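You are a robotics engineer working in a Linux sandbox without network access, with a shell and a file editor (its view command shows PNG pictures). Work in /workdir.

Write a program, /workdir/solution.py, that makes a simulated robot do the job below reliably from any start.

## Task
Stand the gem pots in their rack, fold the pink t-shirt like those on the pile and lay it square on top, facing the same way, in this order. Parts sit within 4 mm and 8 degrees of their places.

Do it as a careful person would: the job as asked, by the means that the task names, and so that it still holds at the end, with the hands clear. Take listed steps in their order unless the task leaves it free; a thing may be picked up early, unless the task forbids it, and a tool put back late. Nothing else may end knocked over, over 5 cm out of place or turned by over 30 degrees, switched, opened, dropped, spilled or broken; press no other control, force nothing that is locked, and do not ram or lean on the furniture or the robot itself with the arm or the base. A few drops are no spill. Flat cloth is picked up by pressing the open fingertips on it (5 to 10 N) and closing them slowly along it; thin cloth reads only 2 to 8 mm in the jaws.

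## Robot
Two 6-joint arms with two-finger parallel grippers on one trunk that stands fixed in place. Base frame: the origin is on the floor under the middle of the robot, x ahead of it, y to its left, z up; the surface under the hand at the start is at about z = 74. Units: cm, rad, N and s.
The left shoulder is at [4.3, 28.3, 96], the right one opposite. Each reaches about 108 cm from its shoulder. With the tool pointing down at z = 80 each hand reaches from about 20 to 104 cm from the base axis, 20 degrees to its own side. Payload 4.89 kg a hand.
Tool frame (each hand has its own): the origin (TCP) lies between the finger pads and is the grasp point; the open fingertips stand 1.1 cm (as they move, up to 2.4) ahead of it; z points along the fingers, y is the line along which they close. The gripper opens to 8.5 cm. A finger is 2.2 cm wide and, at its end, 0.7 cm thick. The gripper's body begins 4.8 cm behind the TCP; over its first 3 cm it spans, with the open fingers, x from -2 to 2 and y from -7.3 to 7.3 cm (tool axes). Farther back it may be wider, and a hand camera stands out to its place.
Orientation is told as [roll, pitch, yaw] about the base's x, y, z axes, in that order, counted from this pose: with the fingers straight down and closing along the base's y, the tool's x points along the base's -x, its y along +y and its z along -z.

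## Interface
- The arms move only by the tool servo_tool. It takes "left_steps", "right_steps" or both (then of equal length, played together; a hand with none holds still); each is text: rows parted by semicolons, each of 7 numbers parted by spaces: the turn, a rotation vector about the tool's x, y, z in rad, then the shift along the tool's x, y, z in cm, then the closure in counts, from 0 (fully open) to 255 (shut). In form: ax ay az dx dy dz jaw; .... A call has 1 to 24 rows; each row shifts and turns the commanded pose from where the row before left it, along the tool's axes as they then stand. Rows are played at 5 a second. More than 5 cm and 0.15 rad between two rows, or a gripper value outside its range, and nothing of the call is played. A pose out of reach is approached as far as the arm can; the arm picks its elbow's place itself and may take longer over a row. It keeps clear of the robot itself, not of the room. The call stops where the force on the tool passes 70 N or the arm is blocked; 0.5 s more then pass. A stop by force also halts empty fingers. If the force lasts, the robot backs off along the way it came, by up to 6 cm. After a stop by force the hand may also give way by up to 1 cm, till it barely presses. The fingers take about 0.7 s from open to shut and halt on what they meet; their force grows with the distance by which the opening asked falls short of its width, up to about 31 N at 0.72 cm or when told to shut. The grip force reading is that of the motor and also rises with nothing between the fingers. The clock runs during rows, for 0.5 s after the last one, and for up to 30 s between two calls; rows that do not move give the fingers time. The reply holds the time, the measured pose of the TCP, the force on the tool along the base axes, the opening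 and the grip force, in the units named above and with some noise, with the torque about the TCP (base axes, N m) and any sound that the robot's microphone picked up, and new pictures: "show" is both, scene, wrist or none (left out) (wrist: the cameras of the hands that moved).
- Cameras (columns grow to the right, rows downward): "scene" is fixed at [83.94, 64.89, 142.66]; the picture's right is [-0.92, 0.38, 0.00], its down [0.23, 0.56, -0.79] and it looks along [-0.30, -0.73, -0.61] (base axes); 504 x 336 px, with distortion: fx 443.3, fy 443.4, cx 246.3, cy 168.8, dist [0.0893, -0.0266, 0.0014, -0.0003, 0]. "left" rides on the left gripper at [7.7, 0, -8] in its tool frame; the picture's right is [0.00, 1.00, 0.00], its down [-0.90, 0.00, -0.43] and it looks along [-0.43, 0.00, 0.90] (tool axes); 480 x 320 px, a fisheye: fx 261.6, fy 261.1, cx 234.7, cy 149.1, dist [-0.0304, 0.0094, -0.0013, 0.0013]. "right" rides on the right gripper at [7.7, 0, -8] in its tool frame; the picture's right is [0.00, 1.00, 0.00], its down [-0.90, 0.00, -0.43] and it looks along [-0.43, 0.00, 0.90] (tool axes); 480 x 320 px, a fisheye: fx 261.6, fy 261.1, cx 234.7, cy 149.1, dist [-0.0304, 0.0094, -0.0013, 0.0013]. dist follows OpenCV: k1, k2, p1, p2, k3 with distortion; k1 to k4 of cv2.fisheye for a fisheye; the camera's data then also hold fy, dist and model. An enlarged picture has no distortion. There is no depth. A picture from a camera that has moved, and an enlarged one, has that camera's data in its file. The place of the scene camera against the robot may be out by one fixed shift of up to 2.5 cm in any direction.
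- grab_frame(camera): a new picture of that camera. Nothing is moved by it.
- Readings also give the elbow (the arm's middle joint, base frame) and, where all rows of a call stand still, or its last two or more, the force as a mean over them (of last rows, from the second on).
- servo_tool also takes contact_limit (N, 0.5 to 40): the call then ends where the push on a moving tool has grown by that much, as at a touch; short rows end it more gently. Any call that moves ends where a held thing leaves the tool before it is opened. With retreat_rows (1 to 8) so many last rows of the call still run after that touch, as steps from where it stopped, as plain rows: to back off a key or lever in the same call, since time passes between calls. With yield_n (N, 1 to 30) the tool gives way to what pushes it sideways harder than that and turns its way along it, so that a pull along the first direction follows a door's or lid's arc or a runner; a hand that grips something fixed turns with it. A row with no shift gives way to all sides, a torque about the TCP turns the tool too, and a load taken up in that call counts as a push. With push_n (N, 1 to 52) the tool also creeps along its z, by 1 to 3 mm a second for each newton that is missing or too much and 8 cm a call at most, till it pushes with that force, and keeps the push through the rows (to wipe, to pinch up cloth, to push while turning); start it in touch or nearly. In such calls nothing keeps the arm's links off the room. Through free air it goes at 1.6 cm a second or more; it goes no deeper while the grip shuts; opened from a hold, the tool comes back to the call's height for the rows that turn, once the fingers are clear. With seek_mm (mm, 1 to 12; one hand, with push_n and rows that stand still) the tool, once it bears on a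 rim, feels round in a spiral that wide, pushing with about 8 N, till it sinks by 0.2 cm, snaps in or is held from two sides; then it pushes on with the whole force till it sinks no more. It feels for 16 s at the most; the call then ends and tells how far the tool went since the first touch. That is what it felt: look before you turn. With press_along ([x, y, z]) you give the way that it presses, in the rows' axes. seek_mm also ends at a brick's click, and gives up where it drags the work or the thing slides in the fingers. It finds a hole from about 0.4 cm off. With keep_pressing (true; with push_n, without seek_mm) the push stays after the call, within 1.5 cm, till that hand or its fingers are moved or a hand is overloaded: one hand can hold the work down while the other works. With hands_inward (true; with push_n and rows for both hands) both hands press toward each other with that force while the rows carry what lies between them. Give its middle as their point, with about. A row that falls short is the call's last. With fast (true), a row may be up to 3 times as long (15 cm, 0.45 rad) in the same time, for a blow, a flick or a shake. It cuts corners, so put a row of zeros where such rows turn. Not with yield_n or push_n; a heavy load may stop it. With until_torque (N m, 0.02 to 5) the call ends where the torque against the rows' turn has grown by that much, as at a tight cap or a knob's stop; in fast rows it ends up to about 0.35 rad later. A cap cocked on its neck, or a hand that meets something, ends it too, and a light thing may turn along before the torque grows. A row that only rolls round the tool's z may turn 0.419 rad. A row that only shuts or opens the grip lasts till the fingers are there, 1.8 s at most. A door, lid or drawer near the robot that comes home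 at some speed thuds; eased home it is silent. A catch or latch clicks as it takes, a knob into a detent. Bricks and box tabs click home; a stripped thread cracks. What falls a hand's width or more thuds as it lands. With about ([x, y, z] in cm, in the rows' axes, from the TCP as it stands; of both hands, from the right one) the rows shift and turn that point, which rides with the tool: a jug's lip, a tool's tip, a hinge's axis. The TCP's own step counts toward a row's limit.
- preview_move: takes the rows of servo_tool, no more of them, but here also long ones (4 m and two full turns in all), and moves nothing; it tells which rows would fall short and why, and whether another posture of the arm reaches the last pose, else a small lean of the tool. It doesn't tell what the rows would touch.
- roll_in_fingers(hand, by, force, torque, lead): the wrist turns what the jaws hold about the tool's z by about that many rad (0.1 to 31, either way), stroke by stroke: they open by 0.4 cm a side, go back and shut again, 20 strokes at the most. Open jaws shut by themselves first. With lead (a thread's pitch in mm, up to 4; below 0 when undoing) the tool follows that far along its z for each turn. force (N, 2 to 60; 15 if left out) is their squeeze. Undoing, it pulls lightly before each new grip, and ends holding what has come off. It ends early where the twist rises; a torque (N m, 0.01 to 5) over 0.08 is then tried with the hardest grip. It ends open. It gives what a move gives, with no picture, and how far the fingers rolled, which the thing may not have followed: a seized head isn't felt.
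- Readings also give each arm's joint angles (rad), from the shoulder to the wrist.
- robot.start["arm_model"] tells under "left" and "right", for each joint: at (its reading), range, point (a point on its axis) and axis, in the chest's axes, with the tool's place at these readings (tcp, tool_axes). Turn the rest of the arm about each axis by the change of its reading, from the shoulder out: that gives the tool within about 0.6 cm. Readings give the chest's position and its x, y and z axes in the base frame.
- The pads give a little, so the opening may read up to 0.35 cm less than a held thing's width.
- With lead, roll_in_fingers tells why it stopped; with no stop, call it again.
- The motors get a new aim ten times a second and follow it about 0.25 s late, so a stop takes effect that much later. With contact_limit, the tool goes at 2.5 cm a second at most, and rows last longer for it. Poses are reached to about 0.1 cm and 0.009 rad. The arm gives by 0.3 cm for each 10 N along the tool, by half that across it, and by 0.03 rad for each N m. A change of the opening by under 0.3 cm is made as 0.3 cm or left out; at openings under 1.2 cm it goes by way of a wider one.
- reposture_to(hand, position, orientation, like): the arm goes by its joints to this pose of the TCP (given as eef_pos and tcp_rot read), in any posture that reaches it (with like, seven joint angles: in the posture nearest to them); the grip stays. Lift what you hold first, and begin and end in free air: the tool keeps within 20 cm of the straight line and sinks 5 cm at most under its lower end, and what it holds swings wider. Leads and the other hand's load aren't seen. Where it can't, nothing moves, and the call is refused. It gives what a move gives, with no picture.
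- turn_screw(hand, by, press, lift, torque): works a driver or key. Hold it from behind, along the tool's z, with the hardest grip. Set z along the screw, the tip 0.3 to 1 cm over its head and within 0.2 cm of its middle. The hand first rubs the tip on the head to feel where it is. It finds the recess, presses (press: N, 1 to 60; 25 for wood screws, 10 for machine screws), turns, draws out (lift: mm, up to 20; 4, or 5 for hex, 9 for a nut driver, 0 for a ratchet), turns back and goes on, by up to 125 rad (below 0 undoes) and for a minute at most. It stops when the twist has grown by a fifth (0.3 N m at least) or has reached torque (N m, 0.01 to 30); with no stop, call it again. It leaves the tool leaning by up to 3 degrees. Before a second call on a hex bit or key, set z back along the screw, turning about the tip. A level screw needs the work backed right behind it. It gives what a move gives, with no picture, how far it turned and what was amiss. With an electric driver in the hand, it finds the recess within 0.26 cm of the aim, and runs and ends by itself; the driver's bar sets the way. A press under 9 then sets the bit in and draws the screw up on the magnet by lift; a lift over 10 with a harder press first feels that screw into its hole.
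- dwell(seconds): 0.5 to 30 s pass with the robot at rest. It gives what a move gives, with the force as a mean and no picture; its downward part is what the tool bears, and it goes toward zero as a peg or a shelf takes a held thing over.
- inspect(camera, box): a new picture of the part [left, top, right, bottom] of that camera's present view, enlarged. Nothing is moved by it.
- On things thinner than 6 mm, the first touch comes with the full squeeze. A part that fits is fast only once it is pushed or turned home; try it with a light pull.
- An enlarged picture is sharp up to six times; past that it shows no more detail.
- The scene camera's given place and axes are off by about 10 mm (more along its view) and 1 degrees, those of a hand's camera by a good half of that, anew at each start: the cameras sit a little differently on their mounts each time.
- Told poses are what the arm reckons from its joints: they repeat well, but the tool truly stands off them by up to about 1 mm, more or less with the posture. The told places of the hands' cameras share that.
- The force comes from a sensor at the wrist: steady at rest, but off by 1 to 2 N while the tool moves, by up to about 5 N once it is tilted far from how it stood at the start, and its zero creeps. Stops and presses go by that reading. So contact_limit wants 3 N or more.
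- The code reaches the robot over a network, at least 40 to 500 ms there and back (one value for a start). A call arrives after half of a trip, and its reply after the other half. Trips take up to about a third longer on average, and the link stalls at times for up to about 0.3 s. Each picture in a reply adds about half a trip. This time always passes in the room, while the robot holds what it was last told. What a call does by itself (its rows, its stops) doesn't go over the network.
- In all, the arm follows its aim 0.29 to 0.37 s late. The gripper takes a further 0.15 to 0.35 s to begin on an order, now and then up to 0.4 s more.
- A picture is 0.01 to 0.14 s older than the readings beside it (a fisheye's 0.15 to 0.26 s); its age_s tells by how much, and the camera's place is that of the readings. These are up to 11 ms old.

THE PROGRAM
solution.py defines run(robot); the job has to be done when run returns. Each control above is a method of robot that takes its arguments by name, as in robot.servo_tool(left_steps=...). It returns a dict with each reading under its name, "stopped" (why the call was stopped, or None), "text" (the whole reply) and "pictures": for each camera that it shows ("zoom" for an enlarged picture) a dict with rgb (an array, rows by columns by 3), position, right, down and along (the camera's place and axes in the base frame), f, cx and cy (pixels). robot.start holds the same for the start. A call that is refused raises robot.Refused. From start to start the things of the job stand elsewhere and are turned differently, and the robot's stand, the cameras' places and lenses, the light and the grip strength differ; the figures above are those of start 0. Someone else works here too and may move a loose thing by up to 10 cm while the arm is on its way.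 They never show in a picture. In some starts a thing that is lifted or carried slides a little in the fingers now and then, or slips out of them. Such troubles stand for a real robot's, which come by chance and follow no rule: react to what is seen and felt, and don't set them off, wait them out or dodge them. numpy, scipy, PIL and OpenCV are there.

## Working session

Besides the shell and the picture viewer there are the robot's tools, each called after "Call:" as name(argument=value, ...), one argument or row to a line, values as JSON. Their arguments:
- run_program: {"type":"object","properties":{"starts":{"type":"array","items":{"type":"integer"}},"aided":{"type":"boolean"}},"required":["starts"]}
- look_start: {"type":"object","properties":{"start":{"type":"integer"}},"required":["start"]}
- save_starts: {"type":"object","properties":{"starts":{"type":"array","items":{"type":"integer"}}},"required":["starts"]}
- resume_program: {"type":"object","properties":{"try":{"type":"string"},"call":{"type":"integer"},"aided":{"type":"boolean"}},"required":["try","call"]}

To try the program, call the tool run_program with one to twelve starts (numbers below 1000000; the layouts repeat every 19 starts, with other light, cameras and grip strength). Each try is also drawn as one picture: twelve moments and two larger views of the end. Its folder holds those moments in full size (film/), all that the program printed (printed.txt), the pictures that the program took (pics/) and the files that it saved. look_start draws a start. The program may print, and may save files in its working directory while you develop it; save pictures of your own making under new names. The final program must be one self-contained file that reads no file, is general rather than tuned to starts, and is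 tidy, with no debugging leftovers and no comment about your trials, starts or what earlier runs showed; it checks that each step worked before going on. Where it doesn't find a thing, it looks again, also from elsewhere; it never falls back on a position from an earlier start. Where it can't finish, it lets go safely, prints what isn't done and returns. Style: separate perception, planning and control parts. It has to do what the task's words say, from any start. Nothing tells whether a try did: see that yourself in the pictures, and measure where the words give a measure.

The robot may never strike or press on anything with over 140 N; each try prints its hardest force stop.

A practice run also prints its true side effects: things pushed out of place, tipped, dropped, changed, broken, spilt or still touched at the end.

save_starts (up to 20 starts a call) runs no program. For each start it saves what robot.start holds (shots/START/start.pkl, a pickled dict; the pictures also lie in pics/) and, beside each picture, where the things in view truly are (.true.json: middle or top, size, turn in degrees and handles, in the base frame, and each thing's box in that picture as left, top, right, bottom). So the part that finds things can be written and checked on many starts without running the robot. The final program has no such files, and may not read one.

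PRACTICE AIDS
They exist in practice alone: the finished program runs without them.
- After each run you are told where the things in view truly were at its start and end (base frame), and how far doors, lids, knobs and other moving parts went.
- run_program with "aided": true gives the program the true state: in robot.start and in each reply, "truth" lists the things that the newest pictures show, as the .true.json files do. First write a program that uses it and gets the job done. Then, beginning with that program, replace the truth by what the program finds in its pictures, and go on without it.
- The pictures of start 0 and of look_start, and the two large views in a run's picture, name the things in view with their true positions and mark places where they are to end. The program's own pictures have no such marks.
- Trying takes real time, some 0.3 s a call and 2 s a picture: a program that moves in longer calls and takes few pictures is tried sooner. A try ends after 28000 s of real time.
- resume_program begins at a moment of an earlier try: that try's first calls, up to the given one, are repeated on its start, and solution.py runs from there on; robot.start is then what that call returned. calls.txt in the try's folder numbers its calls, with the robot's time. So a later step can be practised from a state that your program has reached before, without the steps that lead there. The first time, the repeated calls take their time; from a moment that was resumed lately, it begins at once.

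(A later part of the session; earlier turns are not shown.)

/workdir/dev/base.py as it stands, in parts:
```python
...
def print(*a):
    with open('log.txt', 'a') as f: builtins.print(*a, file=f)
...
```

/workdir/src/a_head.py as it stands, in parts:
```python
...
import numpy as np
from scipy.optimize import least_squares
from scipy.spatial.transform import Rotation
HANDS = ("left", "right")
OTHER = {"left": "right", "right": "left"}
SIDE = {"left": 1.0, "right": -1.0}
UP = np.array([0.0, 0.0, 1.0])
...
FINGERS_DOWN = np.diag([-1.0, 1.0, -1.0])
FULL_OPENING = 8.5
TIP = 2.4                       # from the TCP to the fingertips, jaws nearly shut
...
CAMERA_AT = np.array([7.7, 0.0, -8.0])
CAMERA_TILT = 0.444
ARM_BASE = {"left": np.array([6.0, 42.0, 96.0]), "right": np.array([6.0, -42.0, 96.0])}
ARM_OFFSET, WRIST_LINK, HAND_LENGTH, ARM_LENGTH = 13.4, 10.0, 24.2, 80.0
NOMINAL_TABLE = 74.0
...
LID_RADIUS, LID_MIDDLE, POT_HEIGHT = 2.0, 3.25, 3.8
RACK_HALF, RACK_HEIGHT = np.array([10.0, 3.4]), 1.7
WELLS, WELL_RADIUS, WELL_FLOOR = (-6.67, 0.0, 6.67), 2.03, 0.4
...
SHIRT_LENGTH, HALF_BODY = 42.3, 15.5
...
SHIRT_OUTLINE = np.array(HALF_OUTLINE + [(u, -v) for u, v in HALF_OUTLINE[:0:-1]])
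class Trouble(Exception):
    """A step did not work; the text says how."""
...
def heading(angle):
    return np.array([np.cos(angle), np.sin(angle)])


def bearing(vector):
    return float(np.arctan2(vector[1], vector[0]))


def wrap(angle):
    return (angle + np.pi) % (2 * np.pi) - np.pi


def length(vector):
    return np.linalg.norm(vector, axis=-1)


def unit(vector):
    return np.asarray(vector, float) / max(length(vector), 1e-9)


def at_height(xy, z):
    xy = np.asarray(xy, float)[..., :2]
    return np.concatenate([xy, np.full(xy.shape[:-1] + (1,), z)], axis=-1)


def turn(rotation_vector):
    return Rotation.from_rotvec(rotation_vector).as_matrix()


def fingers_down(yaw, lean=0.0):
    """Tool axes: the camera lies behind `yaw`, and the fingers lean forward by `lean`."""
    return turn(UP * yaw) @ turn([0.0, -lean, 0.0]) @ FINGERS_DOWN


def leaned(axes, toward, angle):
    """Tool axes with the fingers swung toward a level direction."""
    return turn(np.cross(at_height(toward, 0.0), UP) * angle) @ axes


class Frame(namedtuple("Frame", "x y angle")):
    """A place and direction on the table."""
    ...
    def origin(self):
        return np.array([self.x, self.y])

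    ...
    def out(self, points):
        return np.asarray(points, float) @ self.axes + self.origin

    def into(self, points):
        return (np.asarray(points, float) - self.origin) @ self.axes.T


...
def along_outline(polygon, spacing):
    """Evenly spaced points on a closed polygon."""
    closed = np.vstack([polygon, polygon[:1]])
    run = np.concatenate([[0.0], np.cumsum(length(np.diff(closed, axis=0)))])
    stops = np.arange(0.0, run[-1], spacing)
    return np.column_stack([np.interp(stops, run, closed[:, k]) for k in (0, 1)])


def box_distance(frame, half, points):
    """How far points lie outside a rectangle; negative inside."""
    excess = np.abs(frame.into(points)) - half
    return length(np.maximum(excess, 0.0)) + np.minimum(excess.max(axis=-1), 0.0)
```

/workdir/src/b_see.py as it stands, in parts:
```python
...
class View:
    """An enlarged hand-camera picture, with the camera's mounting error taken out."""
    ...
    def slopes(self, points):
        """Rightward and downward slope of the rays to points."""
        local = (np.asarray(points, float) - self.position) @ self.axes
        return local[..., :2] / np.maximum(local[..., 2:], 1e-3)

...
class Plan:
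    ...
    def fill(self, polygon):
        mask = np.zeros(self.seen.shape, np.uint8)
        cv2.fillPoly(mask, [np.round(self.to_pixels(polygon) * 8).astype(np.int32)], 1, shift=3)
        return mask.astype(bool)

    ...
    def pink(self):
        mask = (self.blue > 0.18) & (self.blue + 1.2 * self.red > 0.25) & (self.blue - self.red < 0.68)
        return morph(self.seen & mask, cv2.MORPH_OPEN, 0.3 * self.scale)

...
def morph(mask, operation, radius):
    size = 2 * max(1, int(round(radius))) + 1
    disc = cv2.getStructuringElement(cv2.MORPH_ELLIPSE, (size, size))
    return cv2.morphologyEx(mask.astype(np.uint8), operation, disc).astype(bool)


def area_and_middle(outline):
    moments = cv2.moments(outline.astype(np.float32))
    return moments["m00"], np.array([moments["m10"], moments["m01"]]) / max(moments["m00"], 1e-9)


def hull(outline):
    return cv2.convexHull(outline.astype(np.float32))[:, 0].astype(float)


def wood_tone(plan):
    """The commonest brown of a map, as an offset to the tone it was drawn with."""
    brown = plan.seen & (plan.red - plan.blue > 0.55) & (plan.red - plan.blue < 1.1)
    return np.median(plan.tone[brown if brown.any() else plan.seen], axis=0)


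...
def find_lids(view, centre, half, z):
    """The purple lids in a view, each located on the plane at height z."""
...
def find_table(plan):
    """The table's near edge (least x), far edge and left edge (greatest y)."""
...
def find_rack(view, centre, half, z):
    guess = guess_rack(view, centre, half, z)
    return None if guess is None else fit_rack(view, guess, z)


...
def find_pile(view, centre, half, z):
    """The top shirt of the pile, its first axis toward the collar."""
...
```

```bash
cd /workdir; sed -i 's/^from scipy.optimize import least_squares/from scipy.optimize import least_squares\nfrom scipy.spatial import cKDTree/' src/a_head.py
cat > src/c_cloth.py <<'E'


Cloth = namedtuple("Cloth", "plan mask outline area middle whole")
Tip = namedtuple("Tip", "xy inward")


def find_cloth(view, centre, half, z):
    """The pink shirt's silhouette on the plane at height z."""
    plan = view.plan(centre, half, z, 5)
    outlines = plan.outlines(morph(plan.pink(), cv2.MORPH_CLOSE, 3), 110.0)
    if not outlines:
        return None
    mask = plan.fill(outlines[0])
    rim = morph(mask, cv2.MORPH_DILATE, 0.8 * plan.scale) & ~mask
    whole = (rim & ~plan.seen).sum() < 1.5 * plan.scale ** 2
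    return Cloth(plan, mask, along_outline(outlines[0], 0.3), *area_and_middle(outlines[0]), whole)


def tip_at(cloth, xy):
    """A point of the outline, with the direction into the cloth."""
    near = cloth.plan.grid[cloth.mask & (length(cloth.plan.grid - xy) < 5.0)]
    return Tip(xy, unit(near.mean(axis=0) - xy))


def find_tips(cloth):
    """The corners that stick out of the silhouette, those farthest from its middle first."""
    points, reach = cloth.outline, 13
    before, after = np.roll(points, reach, axis=0) - points, np.roll(points, -reach, axis=0) - points
    sharpness = np.sum(before * after, axis=1) / (length(before) * length(after) + 1e-9)
    on_hull = cKDTree(along_outline(hull(points), 0.3)).query(points)[0] < 0.4
    corners = []
    for index in np.argsort(-sharpness):
        if corners and sharpness[index] < -0.65:
            break
        if on_hull[index] and all(length(points[index] - corner) > 5.0 for corner in corners):
            corners.append(points[index])
    corners.sort(key=lambda corner: -length(corner - cloth.middle))
    return [tip_at(cloth, corner) for corner in corners]


def find_hem(cloth):
    """The shirt's frame as told by a hem that lies straight, and the misfit of that hem."""
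    depth, best = 12.0, (None, np.inf)
    for angle in np.arange(-np.pi, np.pi, np.pi / 120):
        local = Frame(0.0, 0.0, angle).into(cloth.outline)
        end = np.percentile(local[:, 0], 93)
        band = local[local[:, 0] > end - depth]
        middle = np.mean(np.percentile(band[:, 1], [10, 90]))
        frame = Frame(*Frame(0.0, 0.0, angle).out((end - SHIRT_LENGTH, middle)), angle)
        gaps = box_distance(Frame(end - 50.0, middle, 0.0), (50.0, HALF_BODY), band)
        misfit = np.sqrt(np.mean(gaps ** 2))
        if misfit < best[1]:
            best = (frame, misfit)
    return best


def fit_shirt(cloth, guess):
    """Lay the flat shirt's outline on the silhouette; gives its frame and each point's gap."""
    pattern, tree = along_outline(SHIRT_OUTLINE, 0.7), cKDTree(cloth.outline)
    firm = (np.abs(pattern[:, 1]) < HALF_BODY + 0.5) & (pattern[:, 0] < SHIRT_LENGTH - 0.1)

    def misfit(values):
        return tree.query(Frame(*values).out(pattern[firm]))[0]

    frame = Frame(*least_squares(misfit, guess, loss="cauchy", f_scale=0.6, x_scale=[1, 1, 0.05]).x)
    return frame, pattern, tree.query(frame.out(pattern))[0]


def lies_flat(cloth, guess):
    """The shirt's frame if it lies spread with both sleeves out, else None."""
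    frame, pattern, gaps = fit_shirt(cloth, guess)
    sleeve = np.abs(pattern[:, 1]) > HALF_BODY + 0.5
    hem = pattern[:, 0] > SHIRT_LENGTH - 3.0
    allowed = np.where(sleeve, 3.5, np.where(hem, 3.2, 1.8))
    strays = cKDTree(frame.out(pattern)).query(cloth.outline)[0]
    return frame if np.all(gaps < allowed) and strays.max() < 3.5 else None


def print_area(cloth):
    """The area of the pale print that shows on the cloth; only the front has one."""
    inner = morph(cloth.mask, cv2.MORPH_ERODE, cloth.plan.scale)
    if not inner.any():
        return 0.0
    pale = cloth.plan.red < np.median(cloth.plan.red[inner]) - 0.13
    return (pale & inner).sum() / cloth.plan.scale ** 2


def flank(cloth, frame, side, first, last):
    """The points of one side's edge between two stations, as (u, distance from the middle)."""
    local = frame.into(cloth.outline) * (1.0, side)
    stations = np.arange(first, last, 1.0)
    slices = [local[np.abs(local[:, 0] - u) < 0.5] for u in stations]
    return np.array([points[points[:, 1].argmax()] for points in slices if len(points)])
E
cat > src/d_plan.py <<'E'


# --------------------------------------------------------------------------- planning

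Pose = namedtuple("Pose", "position axes opening")
Room = namedtuple("Room", "z near far left rack pile")
Pinch = namedtuple("Pinch", "xy yaw lean")

PARKED = {hand: Pose(np.array([45.0, 47.0 * SIDE[hand], 108.0]), FINGERS_DOWN, FULL_OPENING)
          for hand in HANDS}
LEANS = np.arange(0.0, 0.56, 0.05)
EASY_REACH = 97.0               # from the arm's base to a pinch, with a moderate lean


def within_reach(hand, position, axes):
    wrist = position - HAND_LENGTH * axes[:, 2] - ARM_BASE[hand]
    swing = np.arcsin(min(ARM_OFFSET / max(length(wrist[:2]), 1e-6), 1.0))
    outward = at_height(heading(bearing(wrist) + SIDE[hand] * swing), 0.0)
    link = unit(np.cross(axes[:, 2], np.cross(UP, outward)))
    end = wrist - WRIST_LINK * link
    return np.hypot(end @ outward, end[2]) < ARM_LENGTH


def tip_pose(tip, axes, opening):
    return Pose(np.asarray(tip, float) - TIP * axes[:, 2], axes, opening)


def reaching(hand, tip, axes, opening):
    """The pose that puts the fingertips at a point, leaning outward no more than needed."""
    outward = unit((np.asarray(tip) - ARM_BASE[hand])[:2])
    for lean in np.arange(0.0, 1.0, 0.02):
        pose = tip_pose(tip, leaned(axes, outward, lean), opening)
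        if within_reach(hand, pose.position, pose.axes):
            break
    return pose


def looking(hand, point, height, opening, yaw=0.0, lean=-0.15):
    """A pose with the camera over a point, or as near to that as the arm gets."""
    outward = unit((np.asarray(point) - ARM_BASE[hand])[:2])
    for back in np.arange(0.0, height, 1.0):
        axes = leaned(fingers_down(yaw, lean), outward, np.arctan(back / height))
        position = point + at_height(-back * outward, height) - axes @ CAMERA_AT
        if within_reach(hand, position, axes):
            break
    return Pose(position, axes, opening)


def distance_from_base(hand, points):
    return length(np.asarray(points, float)[..., :2] - ARM_BASE[hand][:2])


def free_space(room, points):
    """How far points lie from the rack and the pile, and inside the table's edges."""
    points = np.asarray(points, float)
    return np.min([box_distance(room.rack, RACK_HALF, points),
                   box_distance(room.pile.frame, room.pile.half + 1.0, points),
                   points[..., 0] - room.near, room.far - points[..., 0],
                   room.left - points[..., 1], points[..., 1] - room.pile.frame.y], axis=0)


def wells_of(rack):
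    return rack.out([(u, 0.0) for u in WELLS])


def plan_pot(room, pot, well, others):
    """The hand, the lean of its fingers and its yaws at the pot and at the well."""
    yaws = np.arange(-1.5, 1.51, 0.1)

    def crowding(yaw):
        fingers = pot + np.outer([-4.5, 4.5], heading(yaw + np.pi / 2))
        gaps = [box_distance(room.rack, RACK_HALF, fingers),
                box_distance(room.pile.frame, room.pile.half + 1.0, fingers)]
        gaps += [length(fingers - other) - LID_RADIUS for other in others]
        return max(3.0 - np.min(gaps), 0.0) + 0.2 * abs(yaw)

    def along_rack(yaw):
        return abs(np.sin(yaw - room.rack.angle)) + 0.2 * abs(yaw)

    for lean in LEANS:
        for hand in sorted(HANDS, key=lambda hand: distance_from_base(hand, [pot, well]).max()):
            at_pot, at_well = ([yaw for yaw in yaws if within_reach(
                hand, at_height(xy, room.z + 12.0), fingers_down(yaw, lean))] for xy in (pot, well))
            if at_pot and at_well:
                return hand, lean, min(at_pot, key=crowding), min(at_well, key=along_rack)
    raise Trouble("a pot or its well is out of reach")


def pinch_options(hand, xy, across, z):
    """Ways to pinch at a point, each with its cost; the jaws close near to `across`."""
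    options = []
    for ideal in wrap(bearing(across) + np.array([-0.5, 0.5]) * np.pi):
        for twist in np.arange(-1.2, 1.21, 0.15):
            yaw = ideal + twist
            for lean in LEANS if abs(yaw) < 2.3 else []:
                pose = tip_pose(at_height(xy, z + 3.0), fingers_down(yaw, lean), 0.0)
                if within_reach(hand, pose.position, pose.axes):
                    options.append((2.0 * abs(twist) + lean + 0.2 * abs(yaw), Pinch(xy, yaw, lean)))
                    break
    return options


def plan_pinch(hand, xy, across, z):
    options = pinch_options(hand, xy, across, z)
    if not options:
        raise Trouble("a part of the shirt is out of reach")
    return min(options, key=lambda option: option[0])[1]


def plan_pinches(spots, z, facing=None):
    """Share two spots (point, closing direction) between the hands.

    With `facing`, the pair is then to be turned till the left hand is to the left of that
    direction. Gives None where the hands cannot take both spots.
    """
    best = (np.inf, None)
    for pair in (spots, spots[::-1]):
        chosen = dict(zip(HANDS, pair))
        span = chosen["left"][0] - chosen["right"][0]
        if span[1] < -0.3 * abs(span[0]):
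            continue
        swing = 0.0 if facing is None else wrap(facing - bearing(span) + np.pi / 2)
        total, pinches = -unit(span)[1], {}
        for hand, (xy, across) in chosen.items():
            to_other = -SIDE[hand] * unit(span)
            options = [(cost + 0.2 * abs(pinch.yaw + swing), pinch)
                       for cost, pinch in pinch_options(hand, xy, across, z)
                       if abs(pinch.yaw + swing) < 2.5
                       and length(span) + 15.0 * min(heading(pinch.yaw) @ to_other, 0.0) > 13.0]
            cost, pinches[hand] = min(options, key=lambda option: option[0], default=(np.inf, None))
            total += cost
        if total < best[0]:
            best = (total, pinches)
    return best[1]


def plan_place(room, body, fringe, duties, angles):
    """The frame where a shape has most room.

    The body must be clear and the fringe had better be; duties are (hand, point, weight)
    that a hand is to reach.
    """
    xs, ys = np.arange(room.near, room.near + 30.0, 1.0), np.arange(room.pile.frame.y, room.left, 1.0)
    origins = np.stack(np.meshgrid(xs, ys, indexing="ij"), -1).reshape(-1, 1, 2)
    best = (np.inf, None)
    for angle in angles:
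        turned = Frame(0.0, 0.0, angle)
        cost = 4.0 * abs(angle - np.median(angles))
        for shape, margin, weight in ((body, 4.0, 4.0), (fringe, 3.0, 1.0), (body, 8.0, 0.15)):
            space = free_space(room, origins + turned.out(along_outline(shape, 2.5))).min(axis=1)
            cost = cost + weight * np.maximum(margin - space, 0.0)
        for hand, point, weight in duties:
            distance = distance_from_base(hand, origins[:, 0] + turned.out(point))
            cost = cost + weight * np.maximum(distance - EASY_REACH, 0.0) + 0.02 * distance
        if cost.min() < best[0]:
            best = (cost.min(), Frame(*origins[cost.argmin(), 0], angle))
    return best[1]


def rectangle(first, last, half_width):
    return np.array([(first, half_width), (last, half_width), (last, -half_width), (first, -half_width)])


def place_for_dragging(room):
    """Where the left hand draws the shirt out, the trailing end at the origin."""
    run = rectangle(0.0, 46.0, 11.0)
    return plan_place(room, run, run, [("right", (0.0, 0.0), 3.0)], np.pi / 2 + np.arange(-3, 4) * 0.1)


def place_for_opening(room):
    """Where both hands lay the shirt out by two tips, the trailing edge at the origin."""
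    duties = [(hand, (42.0, 20.0 * SIDE[hand]), 1.0) for hand in HANDS]
    return plan_place(room, rectangle(-3.0, 44.0, HALF_BODY), rectangle(20.0, 44.0, 22.0), duties,
                      np.arange(-4, 5) * 0.1)


def place_for_folding(room):
    """Where the flat shirt is folded, the collar at the origin."""
    duties = [("right", (SHIRT_LENGTH, -13.0), 3.0), ("left", (SHIRT_LENGTH, -14.0), 3.0),
              ("right", (12.0, 21.0), 0.7)]
    return plan_place(room, rectangle(-1.0, SHIRT_LENGTH + 2.0, HALF_BODY), SHIRT_OUTLINE, duties,
                      np.arange(-4, 5) * 0.1)


class Hold(namedtuple("Hold", "offsets yaws")):
    """Hands that carry cloth together: each one's offset across, and yaw in, a moving frame."""

    def poses(self, frame, z, lean=0.0, opening=0.0):
        """`lean` swings the fingers toward the frame's first axis."""
        return {hand: reaching(hand, at_height(frame.out((0.0, offset)), z),
                               leaned(fingers_down(frame.angle + self.yaws[hand]), frame.axes[0], lean),
                               opening)
                for hand, offset in self.offsets.items()}

    def widened(self, by):
        return Hold({hand: offset + SIDE[hand] * by / 2 for hand, offset in self.offsets.items()}, self.yaws)

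    @property
    def width(self):
        return self.offsets["left"] - self.offsets["right"]


def hold_of(pinches):
    """The hold that two pinches make, and its frame; the left hand is on its left."""
    span = pinches["left"].xy - pinches["right"].xy
    frame = Frame(*(pinches["right"].xy + span / 2), wrap(bearing(span) - np.pi / 2))
    return Hold({hand: SIDE[hand] * length(span) / 2 for hand in HANDS},
                {hand: pinches[hand].yaw - frame.angle for hand in HANDS}), frame


def shifted(frame, u, v=0.0):
    return Frame(*frame.out((u, v)), frame.angle)


def carrying(hold, stations):
    """Poses along stations (frame, height, lean), close enough to keep the hands' spacing."""
    values = np.array([(*frame, z, lean) for frame, z, lean in stations])
    values[:, 2] = np.unwrap(values[:, 2])
    steps = []
    for first, last in zip(values[:-1], values[1:]):
        change = np.abs(last - first)
        count = int(np.ceil(max(length(change[[0, 1, 3]]) / 4.0, change[[2, 4]].max() / 0.12, 1.0)))
        steps.extend(np.linspace(first, last, count + 1)[1:])
    return [hold.poses(Frame(*step[:3]), *step[3:]) for step in steps]


def folding_arc(pinches, targets, z):
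    """Poses that carry pinched cloth over in an arc and down at the targets."""
    steps = []
    for share in np.linspace(0.0, 1.0, 9)[1:]:
        step = {}
        for hand, pinch in pinches.items():
            way = targets[hand] - pinch.xy
            height = z + 0.2 + share + 0.4 * length(way) * np.sin(np.pi * share)
            tip = at_height(pinch.xy + way * (1.0 - np.cos(np.pi * share)) / 2, height)
            step[hand] = reaching(hand, tip, fingers_down(pinch.yaw, pinch.lean * (1.0 - share)), 0.0)
        steps.append(step)
    return steps
E
cat > src/e_control.py <<'E'


# ---------------------------------------------------------------------------- control

class Arms:
    """Both arms: turns poses into rows and keeps the newest readings."""

    def __init__(self, robot):
        self.robot, self.readings = robot, dict(robot.start)
        self.aims = {hand: self.pose(hand) for hand in HANDS}

    def pose(self, hand):
        axes = Rotation.from_euler("xyz", self.readings[hand + "_tcp_rot"]).as_matrix() @ FINGERS_DOWN
        return Pose(np.array(self.readings[hand + "_eef_pos"], float), axes, self.opening(hand))

    def tip(self, hand):
        return self.aims[hand].position + TIP * self.aims[hand].axes[:, 2]

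    def force(self, hand):
        return np.array(self.readings[hand + "_force"], float)

    def opening(self, hand):
        return min(float(self.readings[hand + "_opening"]), FULL_OPENING)

    def offset(self, hands, shift=(0.0, 0.0, 0.0), opening=None):
        """The present aims, shifted or with another opening."""
        return {hand: Pose(self.aims[hand].position + shift, self.aims[hand].axes,
                           self.aims[hand].opening if opening is None else opening) for hand in hands}

    def play(self, steps, pace=4.5, rest=0, **options):
        """Move through steps ({hand: pose}) in straight lines; gives why it stopped, or None."""
        hands = [hand for hand in HANDS if any(hand in step for step in steps)]
        poses = [{hand: self.aims[hand] for hand in hands}]
        for step in steps:
            poses += between(poses[-1], {**poses[-1], **step}, pace)
        poses += poses[-1:] * rest
        for first in range(0, len(poses) - 1, 24):
            part = poses[first:first + 25]
            rows = {hand + "_steps": ";".join(row(a[hand], b[hand]) for a, b in zip(part, part[1:]))
                    for hand in hands}
            self.readings.update(self.robot.servo_tool(**rows, **options))
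            self.aims.update(part[-1])
            if self.readings["stopped"]:
                for hand in hands:
                    self.aims[hand] = self.pose(hand)._replace(opening=self.aims[hand].opening)
                return self.readings["stopped"]
        return None

    def move(self, steps, **options):
        """Like play, but nothing is expected to stop the move."""
        stopped = self.play(steps, **options)
        if stopped:
            raise Trouble("a move was stopped: " + stopped)

    def arrive(self, steps, tolerance=0.6, **options):
        """Move, come to rest in free air, and make up for what the last step missed."""
        goal = steps[-1]
        for _ in range(3):
            self.move(steps, rest=2, **options)
            miss = 0.0
            for hand, pose in goal.items():
                reached = self.pose(hand)
                askew = length(Rotation.from_matrix(reached.axes.T @ pose.axes).as_rotvec())
                self.aims[hand] = Pose(reached.position, reached.axes if askew > 0.02 else pose.axes, pose.opening)
                miss = max(miss, length(reached.position - pose.position), 10.0 * (askew - 0.02))
            if miss < tolerance:
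                return
            steps = [goal]
        if miss > tolerance + 1.0:
            raise Trouble("a hand could not get to its place")

    def make_way(self, hand):
        """The steps that take the other hand out of this one's way."""
        other = OTHER[hand]
        parked = length(self.aims[other].position - PARKED[other].position) < 3.0
        return [] if parked else [{other: PARKED[other]}]

    def rise(self, z):
        """Lift any fingertips that are below z."""
        low = {hand: z - self.tip(hand)[2] for hand in HANDS if self.tip(hand)[2] < z - 0.5}
        if low:
            self.play([{hand: reaching(hand, self.tip(hand) + UP * lift, *self.aims[hand][1:])
                        for hand, lift in low.items()}])

    def press(self, goal, force):
        """Go down to just over the goal, then on till each hand pushes with the force."""
        def above(height):
            return {hand: pose._replace(position=pose.position + UP * height) for hand, pose in goal.items()}

        self.arrive([above(2.5)])
        unloaded = {hand: self.force(hand)[2] for hand in goal}
        heights = dict.fromkeys(goal, 2.5)
        for attempt in range(14):
            missing = {hand: force - (self.force(hand)[2] - unloaded[hand]) for hand in goal}
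            if max(map(abs, missing.values())) < 2.0:
                return
            for hand, lack in missing.items():
                free = lack > force - 1.0
                heights[hand] -= np.clip(heights[hand] - 0.2, 0.3, 1.2) if free else lack / 25.0
            if min(heights.values()) < -2.0:
                break
            self.move([{hand: above(heights[hand])[hand] for hand in goal}], rest=2)
        raise Trouble("the fingertips found nothing to press on")

    def shut(self, hands, rows=4):
        """Close the jaws slowly, giving way to the fingertips as they reach forward."""
        start = self.offset(hands)
        self.move([{hand: Pose(pose.position + UP * 0.1 * share, pose.axes, pose.opening * (1.0 - share))
                    for hand, pose in start.items()} for share in np.linspace(0, 1, rows + 1)[1:]], rest=1)


def between(first, last, pace):
    """Evenly spaced steps from one set of poses to another, short enough for rows."""
    turns = {hand: Rotation.from_matrix(first[hand].axes.T @ last[hand].axes).as_rotvec() for hand in first}
    count = max(max(length(last[hand].position - first[hand].position) / pace, length(turns[hand]) / 0.14)
                for hand in first)
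    return [{hand: Pose((1 - share) * first[hand].position + share * last[hand].position,
                        first[hand].axes @ turn(turns[hand] * share),
                        (1 - share) * first[hand].opening + share * last[hand].opening) for hand in first}
            for share in np.linspace(0.0, 1.0, max(int(np.ceil(count)), 1) + 1)[1:]]


def row(first, last):
    numbers = (*Rotation.from_matrix(first.axes.T @ last.axes).as_rotvec(),
               *(first.axes.T @ (last.position - first.position)))
    closure = int(np.clip(round(255 * (1.0 - last.opening / FULL_OPENING)), 0, 255))
    return " ".join("%.5f" % number for number in numbers) + " %d" % closure


class Eyes:
    """The hands' cameras, with what has been learnt about their mounts and colours."""

    def __init__(self, arms):
        self.arms = arms
        self.mounts = {hand: np.zeros(6) for hand in HANDS}
        self.woods = {hand: np.zeros(3) for hand in HANDS}

    def develop(self, hand, picture):
        return View(picture, self.mounts[hand], self.woods[hand])

    def view(self, hand, point, radius):
        """An enlarged view of a disc round a point, from where the hand is."""
        lens, pose = self.arms.robot.start["pictures"][hand], self.arms.pose(hand)
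        ring = point + at_height(radius * heading(np.linspace(0.0, 2 * np.pi, 24)).T, 0.0)
        in_tool = (ring - pose.position) @ pose.axes - CAMERA_AT
        down, right, along = (in_tool @ turn([0.0, -CAMERA_TILT, 0.0])).T * [[-1], [1], [1]]
        aside = np.hypot(right, down) + 1e-9
        pixels = np.array([right, down]) * lens["f"] * np.arctan2(aside, along) / aside
        size = np.array(np.shape(lens["rgb"])[1::-1])
        low = np.clip(pixels.min(axis=1) + (lens["cx"], lens["cy"]), 0, size - 60)
        high = np.clip(pixels.max(axis=1) + (lens["cx"], lens["cy"]), low + 60, size)
        reply = self.arms.robot.inspect(camera=hand, box=[int(v) for v in (*low, *high)])
        return self.develop(hand, reply["pictures"]["zoom"])

    def look(self, hand, point, radius, height, alone=True, **attitude):
        """Bring a camera over a point and view the disc round it."""
        opening = self.arms.aims[hand].opening and FULL_OPENING
        pose = looking(hand, point, height, opening, **attitude)
        self.arms.arrive((self.arms.make_way(hand) if alone else []) + [{hand: pose}], tolerance=5.0)
        return self.view(hand, point, radius)
E
cat > src/f_pots.py <<'E'


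# -------------------------------------------------------------------------------- job

SAFE_HEIGHT = 11.0              # of the fingertips over the table, between actions
POT_GRIP = 4.1                  # of the TCP over a pot's foot


class Workplace:
    """The robot and what it knows of the table."""

    def __init__(self, robot):
        self.arms = Arms(robot)
        self.eyes = Eyes(self.arms)
        self.room = Room(NOMINAL_TABLE, None, None, None, None, None)

    def on_table(self, xy, height=0.0):
        return at_height(xy, self.room.z + height)

    def nearer_hand(self, xy):
        return min(HANDS, key=lambda hand: distance_from_base(hand, xy))

    def overviews(self):
        """Wide views of the table, as (hand, middle, view); later ones look from elsewhere."""
        for ahead, aside in ((0.0, 0.0), (16.0, -10.0), (-12.0, 12.0)):
            middles = {hand: np.array([62.0 + ahead, 3.0 + SIDE[hand] * (25.0 + aside)]) for hand in HANDS}
            self.arms.arrive([{hand: looking(hand, self.on_table(middles[hand] - (4.0, 0.0)), 56.0, FULL_OPENING)
                               for hand in HANDS}], tolerance=5.0)
            yield [(hand, middles[hand], self.eyes.view(hand, self.on_table(middles[hand]), 45.0))
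                   for hand in HANDS]

    def lids_in(self, views):
        """The places of the lids in several views, each once."""
        places = []
        for _, middle, view in views:
            for lid in find_lids(view, middle, 48.0, self.room.z + LID_MIDDLE):
                if 1.4 < lid.radius < 3.0 and all(length(lid.xy - place) > 3.5 for place in places):
                    places.append(lid.xy)
        return places

    def survey(self):
        """Find the table's edges, the rack and the pile; gives the pots' places."""
        pots, found = [], dict(near=None, far=None, left=None, rack=None, pile=None)
        for number, views in enumerate(self.overviews()):
            if number == 0:
                for hand, middle, view in views:
                    self.eyes.woods[hand] = wood_tone(view.plan(middle * (1.0, 0.6), 22.0, self.room.z, 2))
                views = [(hand, middle, self.eyes.develop(hand, view.picture)) for hand, middle, view in views]
            pots = max(pots, self.lids_in(views), key=len)
            for hand, middle, view in views:
                seen = dict(zip(found, find_table(view.plan(middle, 55.0, self.room.z, 2)))) if hand == "left" else {}
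                seen["rack"] = find_rack(view, middle, 40.0, self.room.z + RACK_HEIGHT)
                seen["pile"] = find_pile(view, middle, 45.0, self.room.z + PILE_HEIGHT)
                found.update({name: thing for name, thing in seen.items() if thing is not None})
            if len(pots) >= len(WELLS) and all(thing is not None for thing in found.values()):
                break
        missing = [name for name, thing in found.items() if thing is None] + ([] if pots else ["pots"])
        if missing:
            raise Trouble("could not find: " + ", ".join(missing))
        self.room = self.room._replace(**found)
        return pots

    def calibrate(self, pots):
        """Learn the cameras' mounting errors by viewing the lids from several sides."""
        middle, sightings = np.median(pots, axis=0), []
        z = self.room.z + LID_MIDDLE
        if box_distance(self.room.rack, RACK_HALF, middle) < 0.0:
            z += WELL_FLOOR
        for hand in HANDS:
            for yaw, height, lean in ((0.0, 46.0, -0.25), (1.3, 28.0, -0.1), (-1.3, 28.0, -0.4)):
                view = self.eyes.look(hand, at_height(middle, z), 16.0, height, yaw=yaw, lean=lean)
                for lid in find_lids(view, middle, 25.0, z):
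                    gaps = length(np.array(pots) - lid.xy)
                    if lid.round and gaps.min() < 3.0:
                        sightings.append((hand, view, gaps.argmin(), view.slopes(at_height(lid.xy, z))))
        self.eyes.mounts, _, places = calibrate(sightings, np.array(pots), z)
        return list(places)

    def let_go(self):
        """Put down whatever the hands hold where they are, and lift them clear."""
        arms = self.arms
        for hand in HANDS:
            if arms.aims[hand].opening == 0.0 and arms.opening(hand) > 2.0:
                drop = arms.tip(hand)[2] - self.room.z - 1.0
                arms.play([arms.offset([hand], -UP * drop)], pace=1.0, contact_limit=5.0)
        arms.play([arms.offset(HANDS, opening=5.5)], rest=2)
        arms.rise(self.room.z + SAFE_HEIGHT)

    def withdraw(self):
        self.let_go()
        self.arms.play([PARKED], rest=2)


class PotJob:
    """Stands the pots in the rack."""

    def __init__(self, place, pots):
        self.place, self.arms, self.eyes = place, place.arms, place.eyes
        self.loose = pots

    def run(self):
        for _ in range(10):
            try:
                empty = self.inspect_rack()
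                if not empty:
                    return
                self.move_pot(empty)
            except Trouble as trouble:
                print("Pots:", trouble)
                self.place.let_go()
                self.loose = []
        if self.inspect_rack():
            raise Trouble("not all pots stand in the rack")

    def locate_rack(self, hand, height):
        """Look at the rack, from higher up if it has gone; gives the view."""
        place = self.place
        for radius, height, yaw in ((13.0, height, 0.0), (24.0, 36.0, 0.0), (30.0, 45.0, 0.8)):
            before, top = place.room.rack, place.room.z + RACK_HEIGHT
            view = self.eyes.look(hand, at_height(before.origin, top), radius, height, yaw=yaw)
            rack = find_rack(view, before.origin, radius, top)
            if rack is not None:
                rack = rack._replace(angle=before.angle + wrap(2 * (rack.angle - before.angle)) / 2)
                place.room = place.room._replace(rack=rack)
                return view if radius < 20.0 else self.locate_rack(hand, 26.0)
        raise Trouble("the rack is not to be seen")

    def inspect_rack(self):
        """The numbers of the wells with no pot standing in them."""
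        view = self.locate_rack(self.place.nearer_hand(self.place.room.rack.origin), 26.0)
        room = self.place.room
        wells = wells_of(room.rack)
        lids = find_lids(view, room.rack.origin, 15.0, room.z + WELL_FLOOR + LID_MIDDLE)
        self.seated = [lid.xy for lid in lids if length(wells - lid.xy).min() < 0.45 and lid.round]
        astray = [lid.xy for lid in lids if box_distance(room.rack, RACK_HALF, lid.xy) < 1.0]
        self.loose = self.unseated(astray) + self.unseated(self.loose, astray)
        return [number for number, well in enumerate(wells)
                if all(length(well - pot) > 1.0 for pot in self.seated)]

    def unseated(self, pots, known=()):
        return [pot for pot in pots if all(length(pot - other) > 2.5 for other in [*self.seated, *known])]

    def move_pot(self, empty):
        if not self.loose:
            for views in self.place.overviews():
                self.loose = self.unseated(self.place.lids_in(views))
                if self.loose:
                    break
            else:
                raise Trouble("no loose pot is to be seen")
        pot = self.loose.pop(0)
        wells = wells_of(self.place.room.rack)
        free = [number for number in empty if all(length(wells[number] - other) > 4.2 for other in self.loose)]
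        number = min(free or empty, key=lambda number: length(wells[number] - pot))
        hand, lean, yaw = self.pick(pot, wells[number])
        self.insert(hand, number, fingers_down(yaw, lean))

    def foot_of(self, pot):
        on_rack = box_distance(self.place.room.rack, RACK_HALF, pot) < 0.5
        return self.place.room.z + (RACK_HEIGHT - 0.5 if on_rack else 0.0)

    def sight_pot(self, view, pot, radius):
        """The place of the loose pot nearest to where one was, or None."""
        lids = find_lids(view, pot, radius, self.foot_of(pot) + LID_MIDDLE)
        places = self.unseated([lid.xy for lid in lids if lid.round], self.loose)
        return min(places, key=lambda place: length(place - pot), default=None)

    def pick(self, pot, well):
        """Take a pot by its lid, following it if it has been moved."""
        arms, place = self.arms, self.place
        for _ in range(4):
            hand, lean, yaw, well_yaw = plan_pot(place.room, pot, well, self.loose + self.seated)
            axes, foot = fingers_down(yaw, lean), self.foot_of(pot)
            arms.arrive(arms.make_way(hand) + [{hand: Pose(at_height(pot, foot + 12.0), axes, 7.0)}])
            seen = self.sight_pot(self.eyes.view(hand, at_height(pot, foot + LID_MIDDLE), 5.0), pot, 7.0)
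            if seen is None:
                view = self.eyes.look(hand, place.on_table(pot), 18.0, 36.0)
                pot = self.sight_pot(view, pot, 20.0)
                if pot is None:
                    break
            elif length(seen - pot) > 1.5:
                pot = seen
            else:
                arms.arrive([{hand: Pose(at_height(seen, foot + 7.0), axes, 7.0)}], tolerance=0.12)
                arms.move([{hand: Pose(at_height(seen, foot + POT_GRIP), axes, 7.0)}], pace=1.0, contact_limit=6.0)
                arms.move([arms.offset([hand], opening=0.0)], rest=1)
                self.check_grip(hand)
                arms.move([arms.offset([hand], UP * 6.0)], pace=2.5)
                self.check_grip(hand)
                return hand, lean, well_yaw
        raise Trouble("a pot is no longer where it was")

    def check_grip(self, hand):
        if abs(self.arms.opening(hand) - 2 * LID_RADIUS) > 0.8:
            raise Trouble("no pot is between the fingers")

    def insert(self, hand, number, axes):
        """Lower the held pot into a well, feeling for the well if it meets the rim."""
        arms = self.arms
        self.locate_rack(hand, 19.0)
        room = self.place.room
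        well, home = wells_of(room.rack)[number], room.z + WELL_FLOOR + POT_GRIP

        def over(height):
            return [{hand: Pose(at_height(well, home + height), axes, 0.0)}]

        arms.arrive(over(6.0), pace=3.0)
        self.check_grip(hand)
        arms.arrive(over(2.8), tolerance=0.08)
        arms.play(over(-0.4), pace=0.4, contact_limit=4.0)
        if arms.pose(hand).position[2] > home + 0.6:
            arms.play([arms.offset([hand])], rest=3, push_n=8.0, seek_mm=5.0, press_along=list(-axes[2]))
            arms.aims[hand] = arms.pose(hand)._replace(opening=0.0)
        arms.move([arms.offset([hand], opening=5.2)], rest=1)
        arms.move([arms.offset([hand], UP * 8.0)], pace=2.5)
E
sed -i 's/^WELLS, WELL_RADIUS.*/&\nPILE_HEIGHT = 3.8/' src/a_head.py
```

```text
(no output)
```

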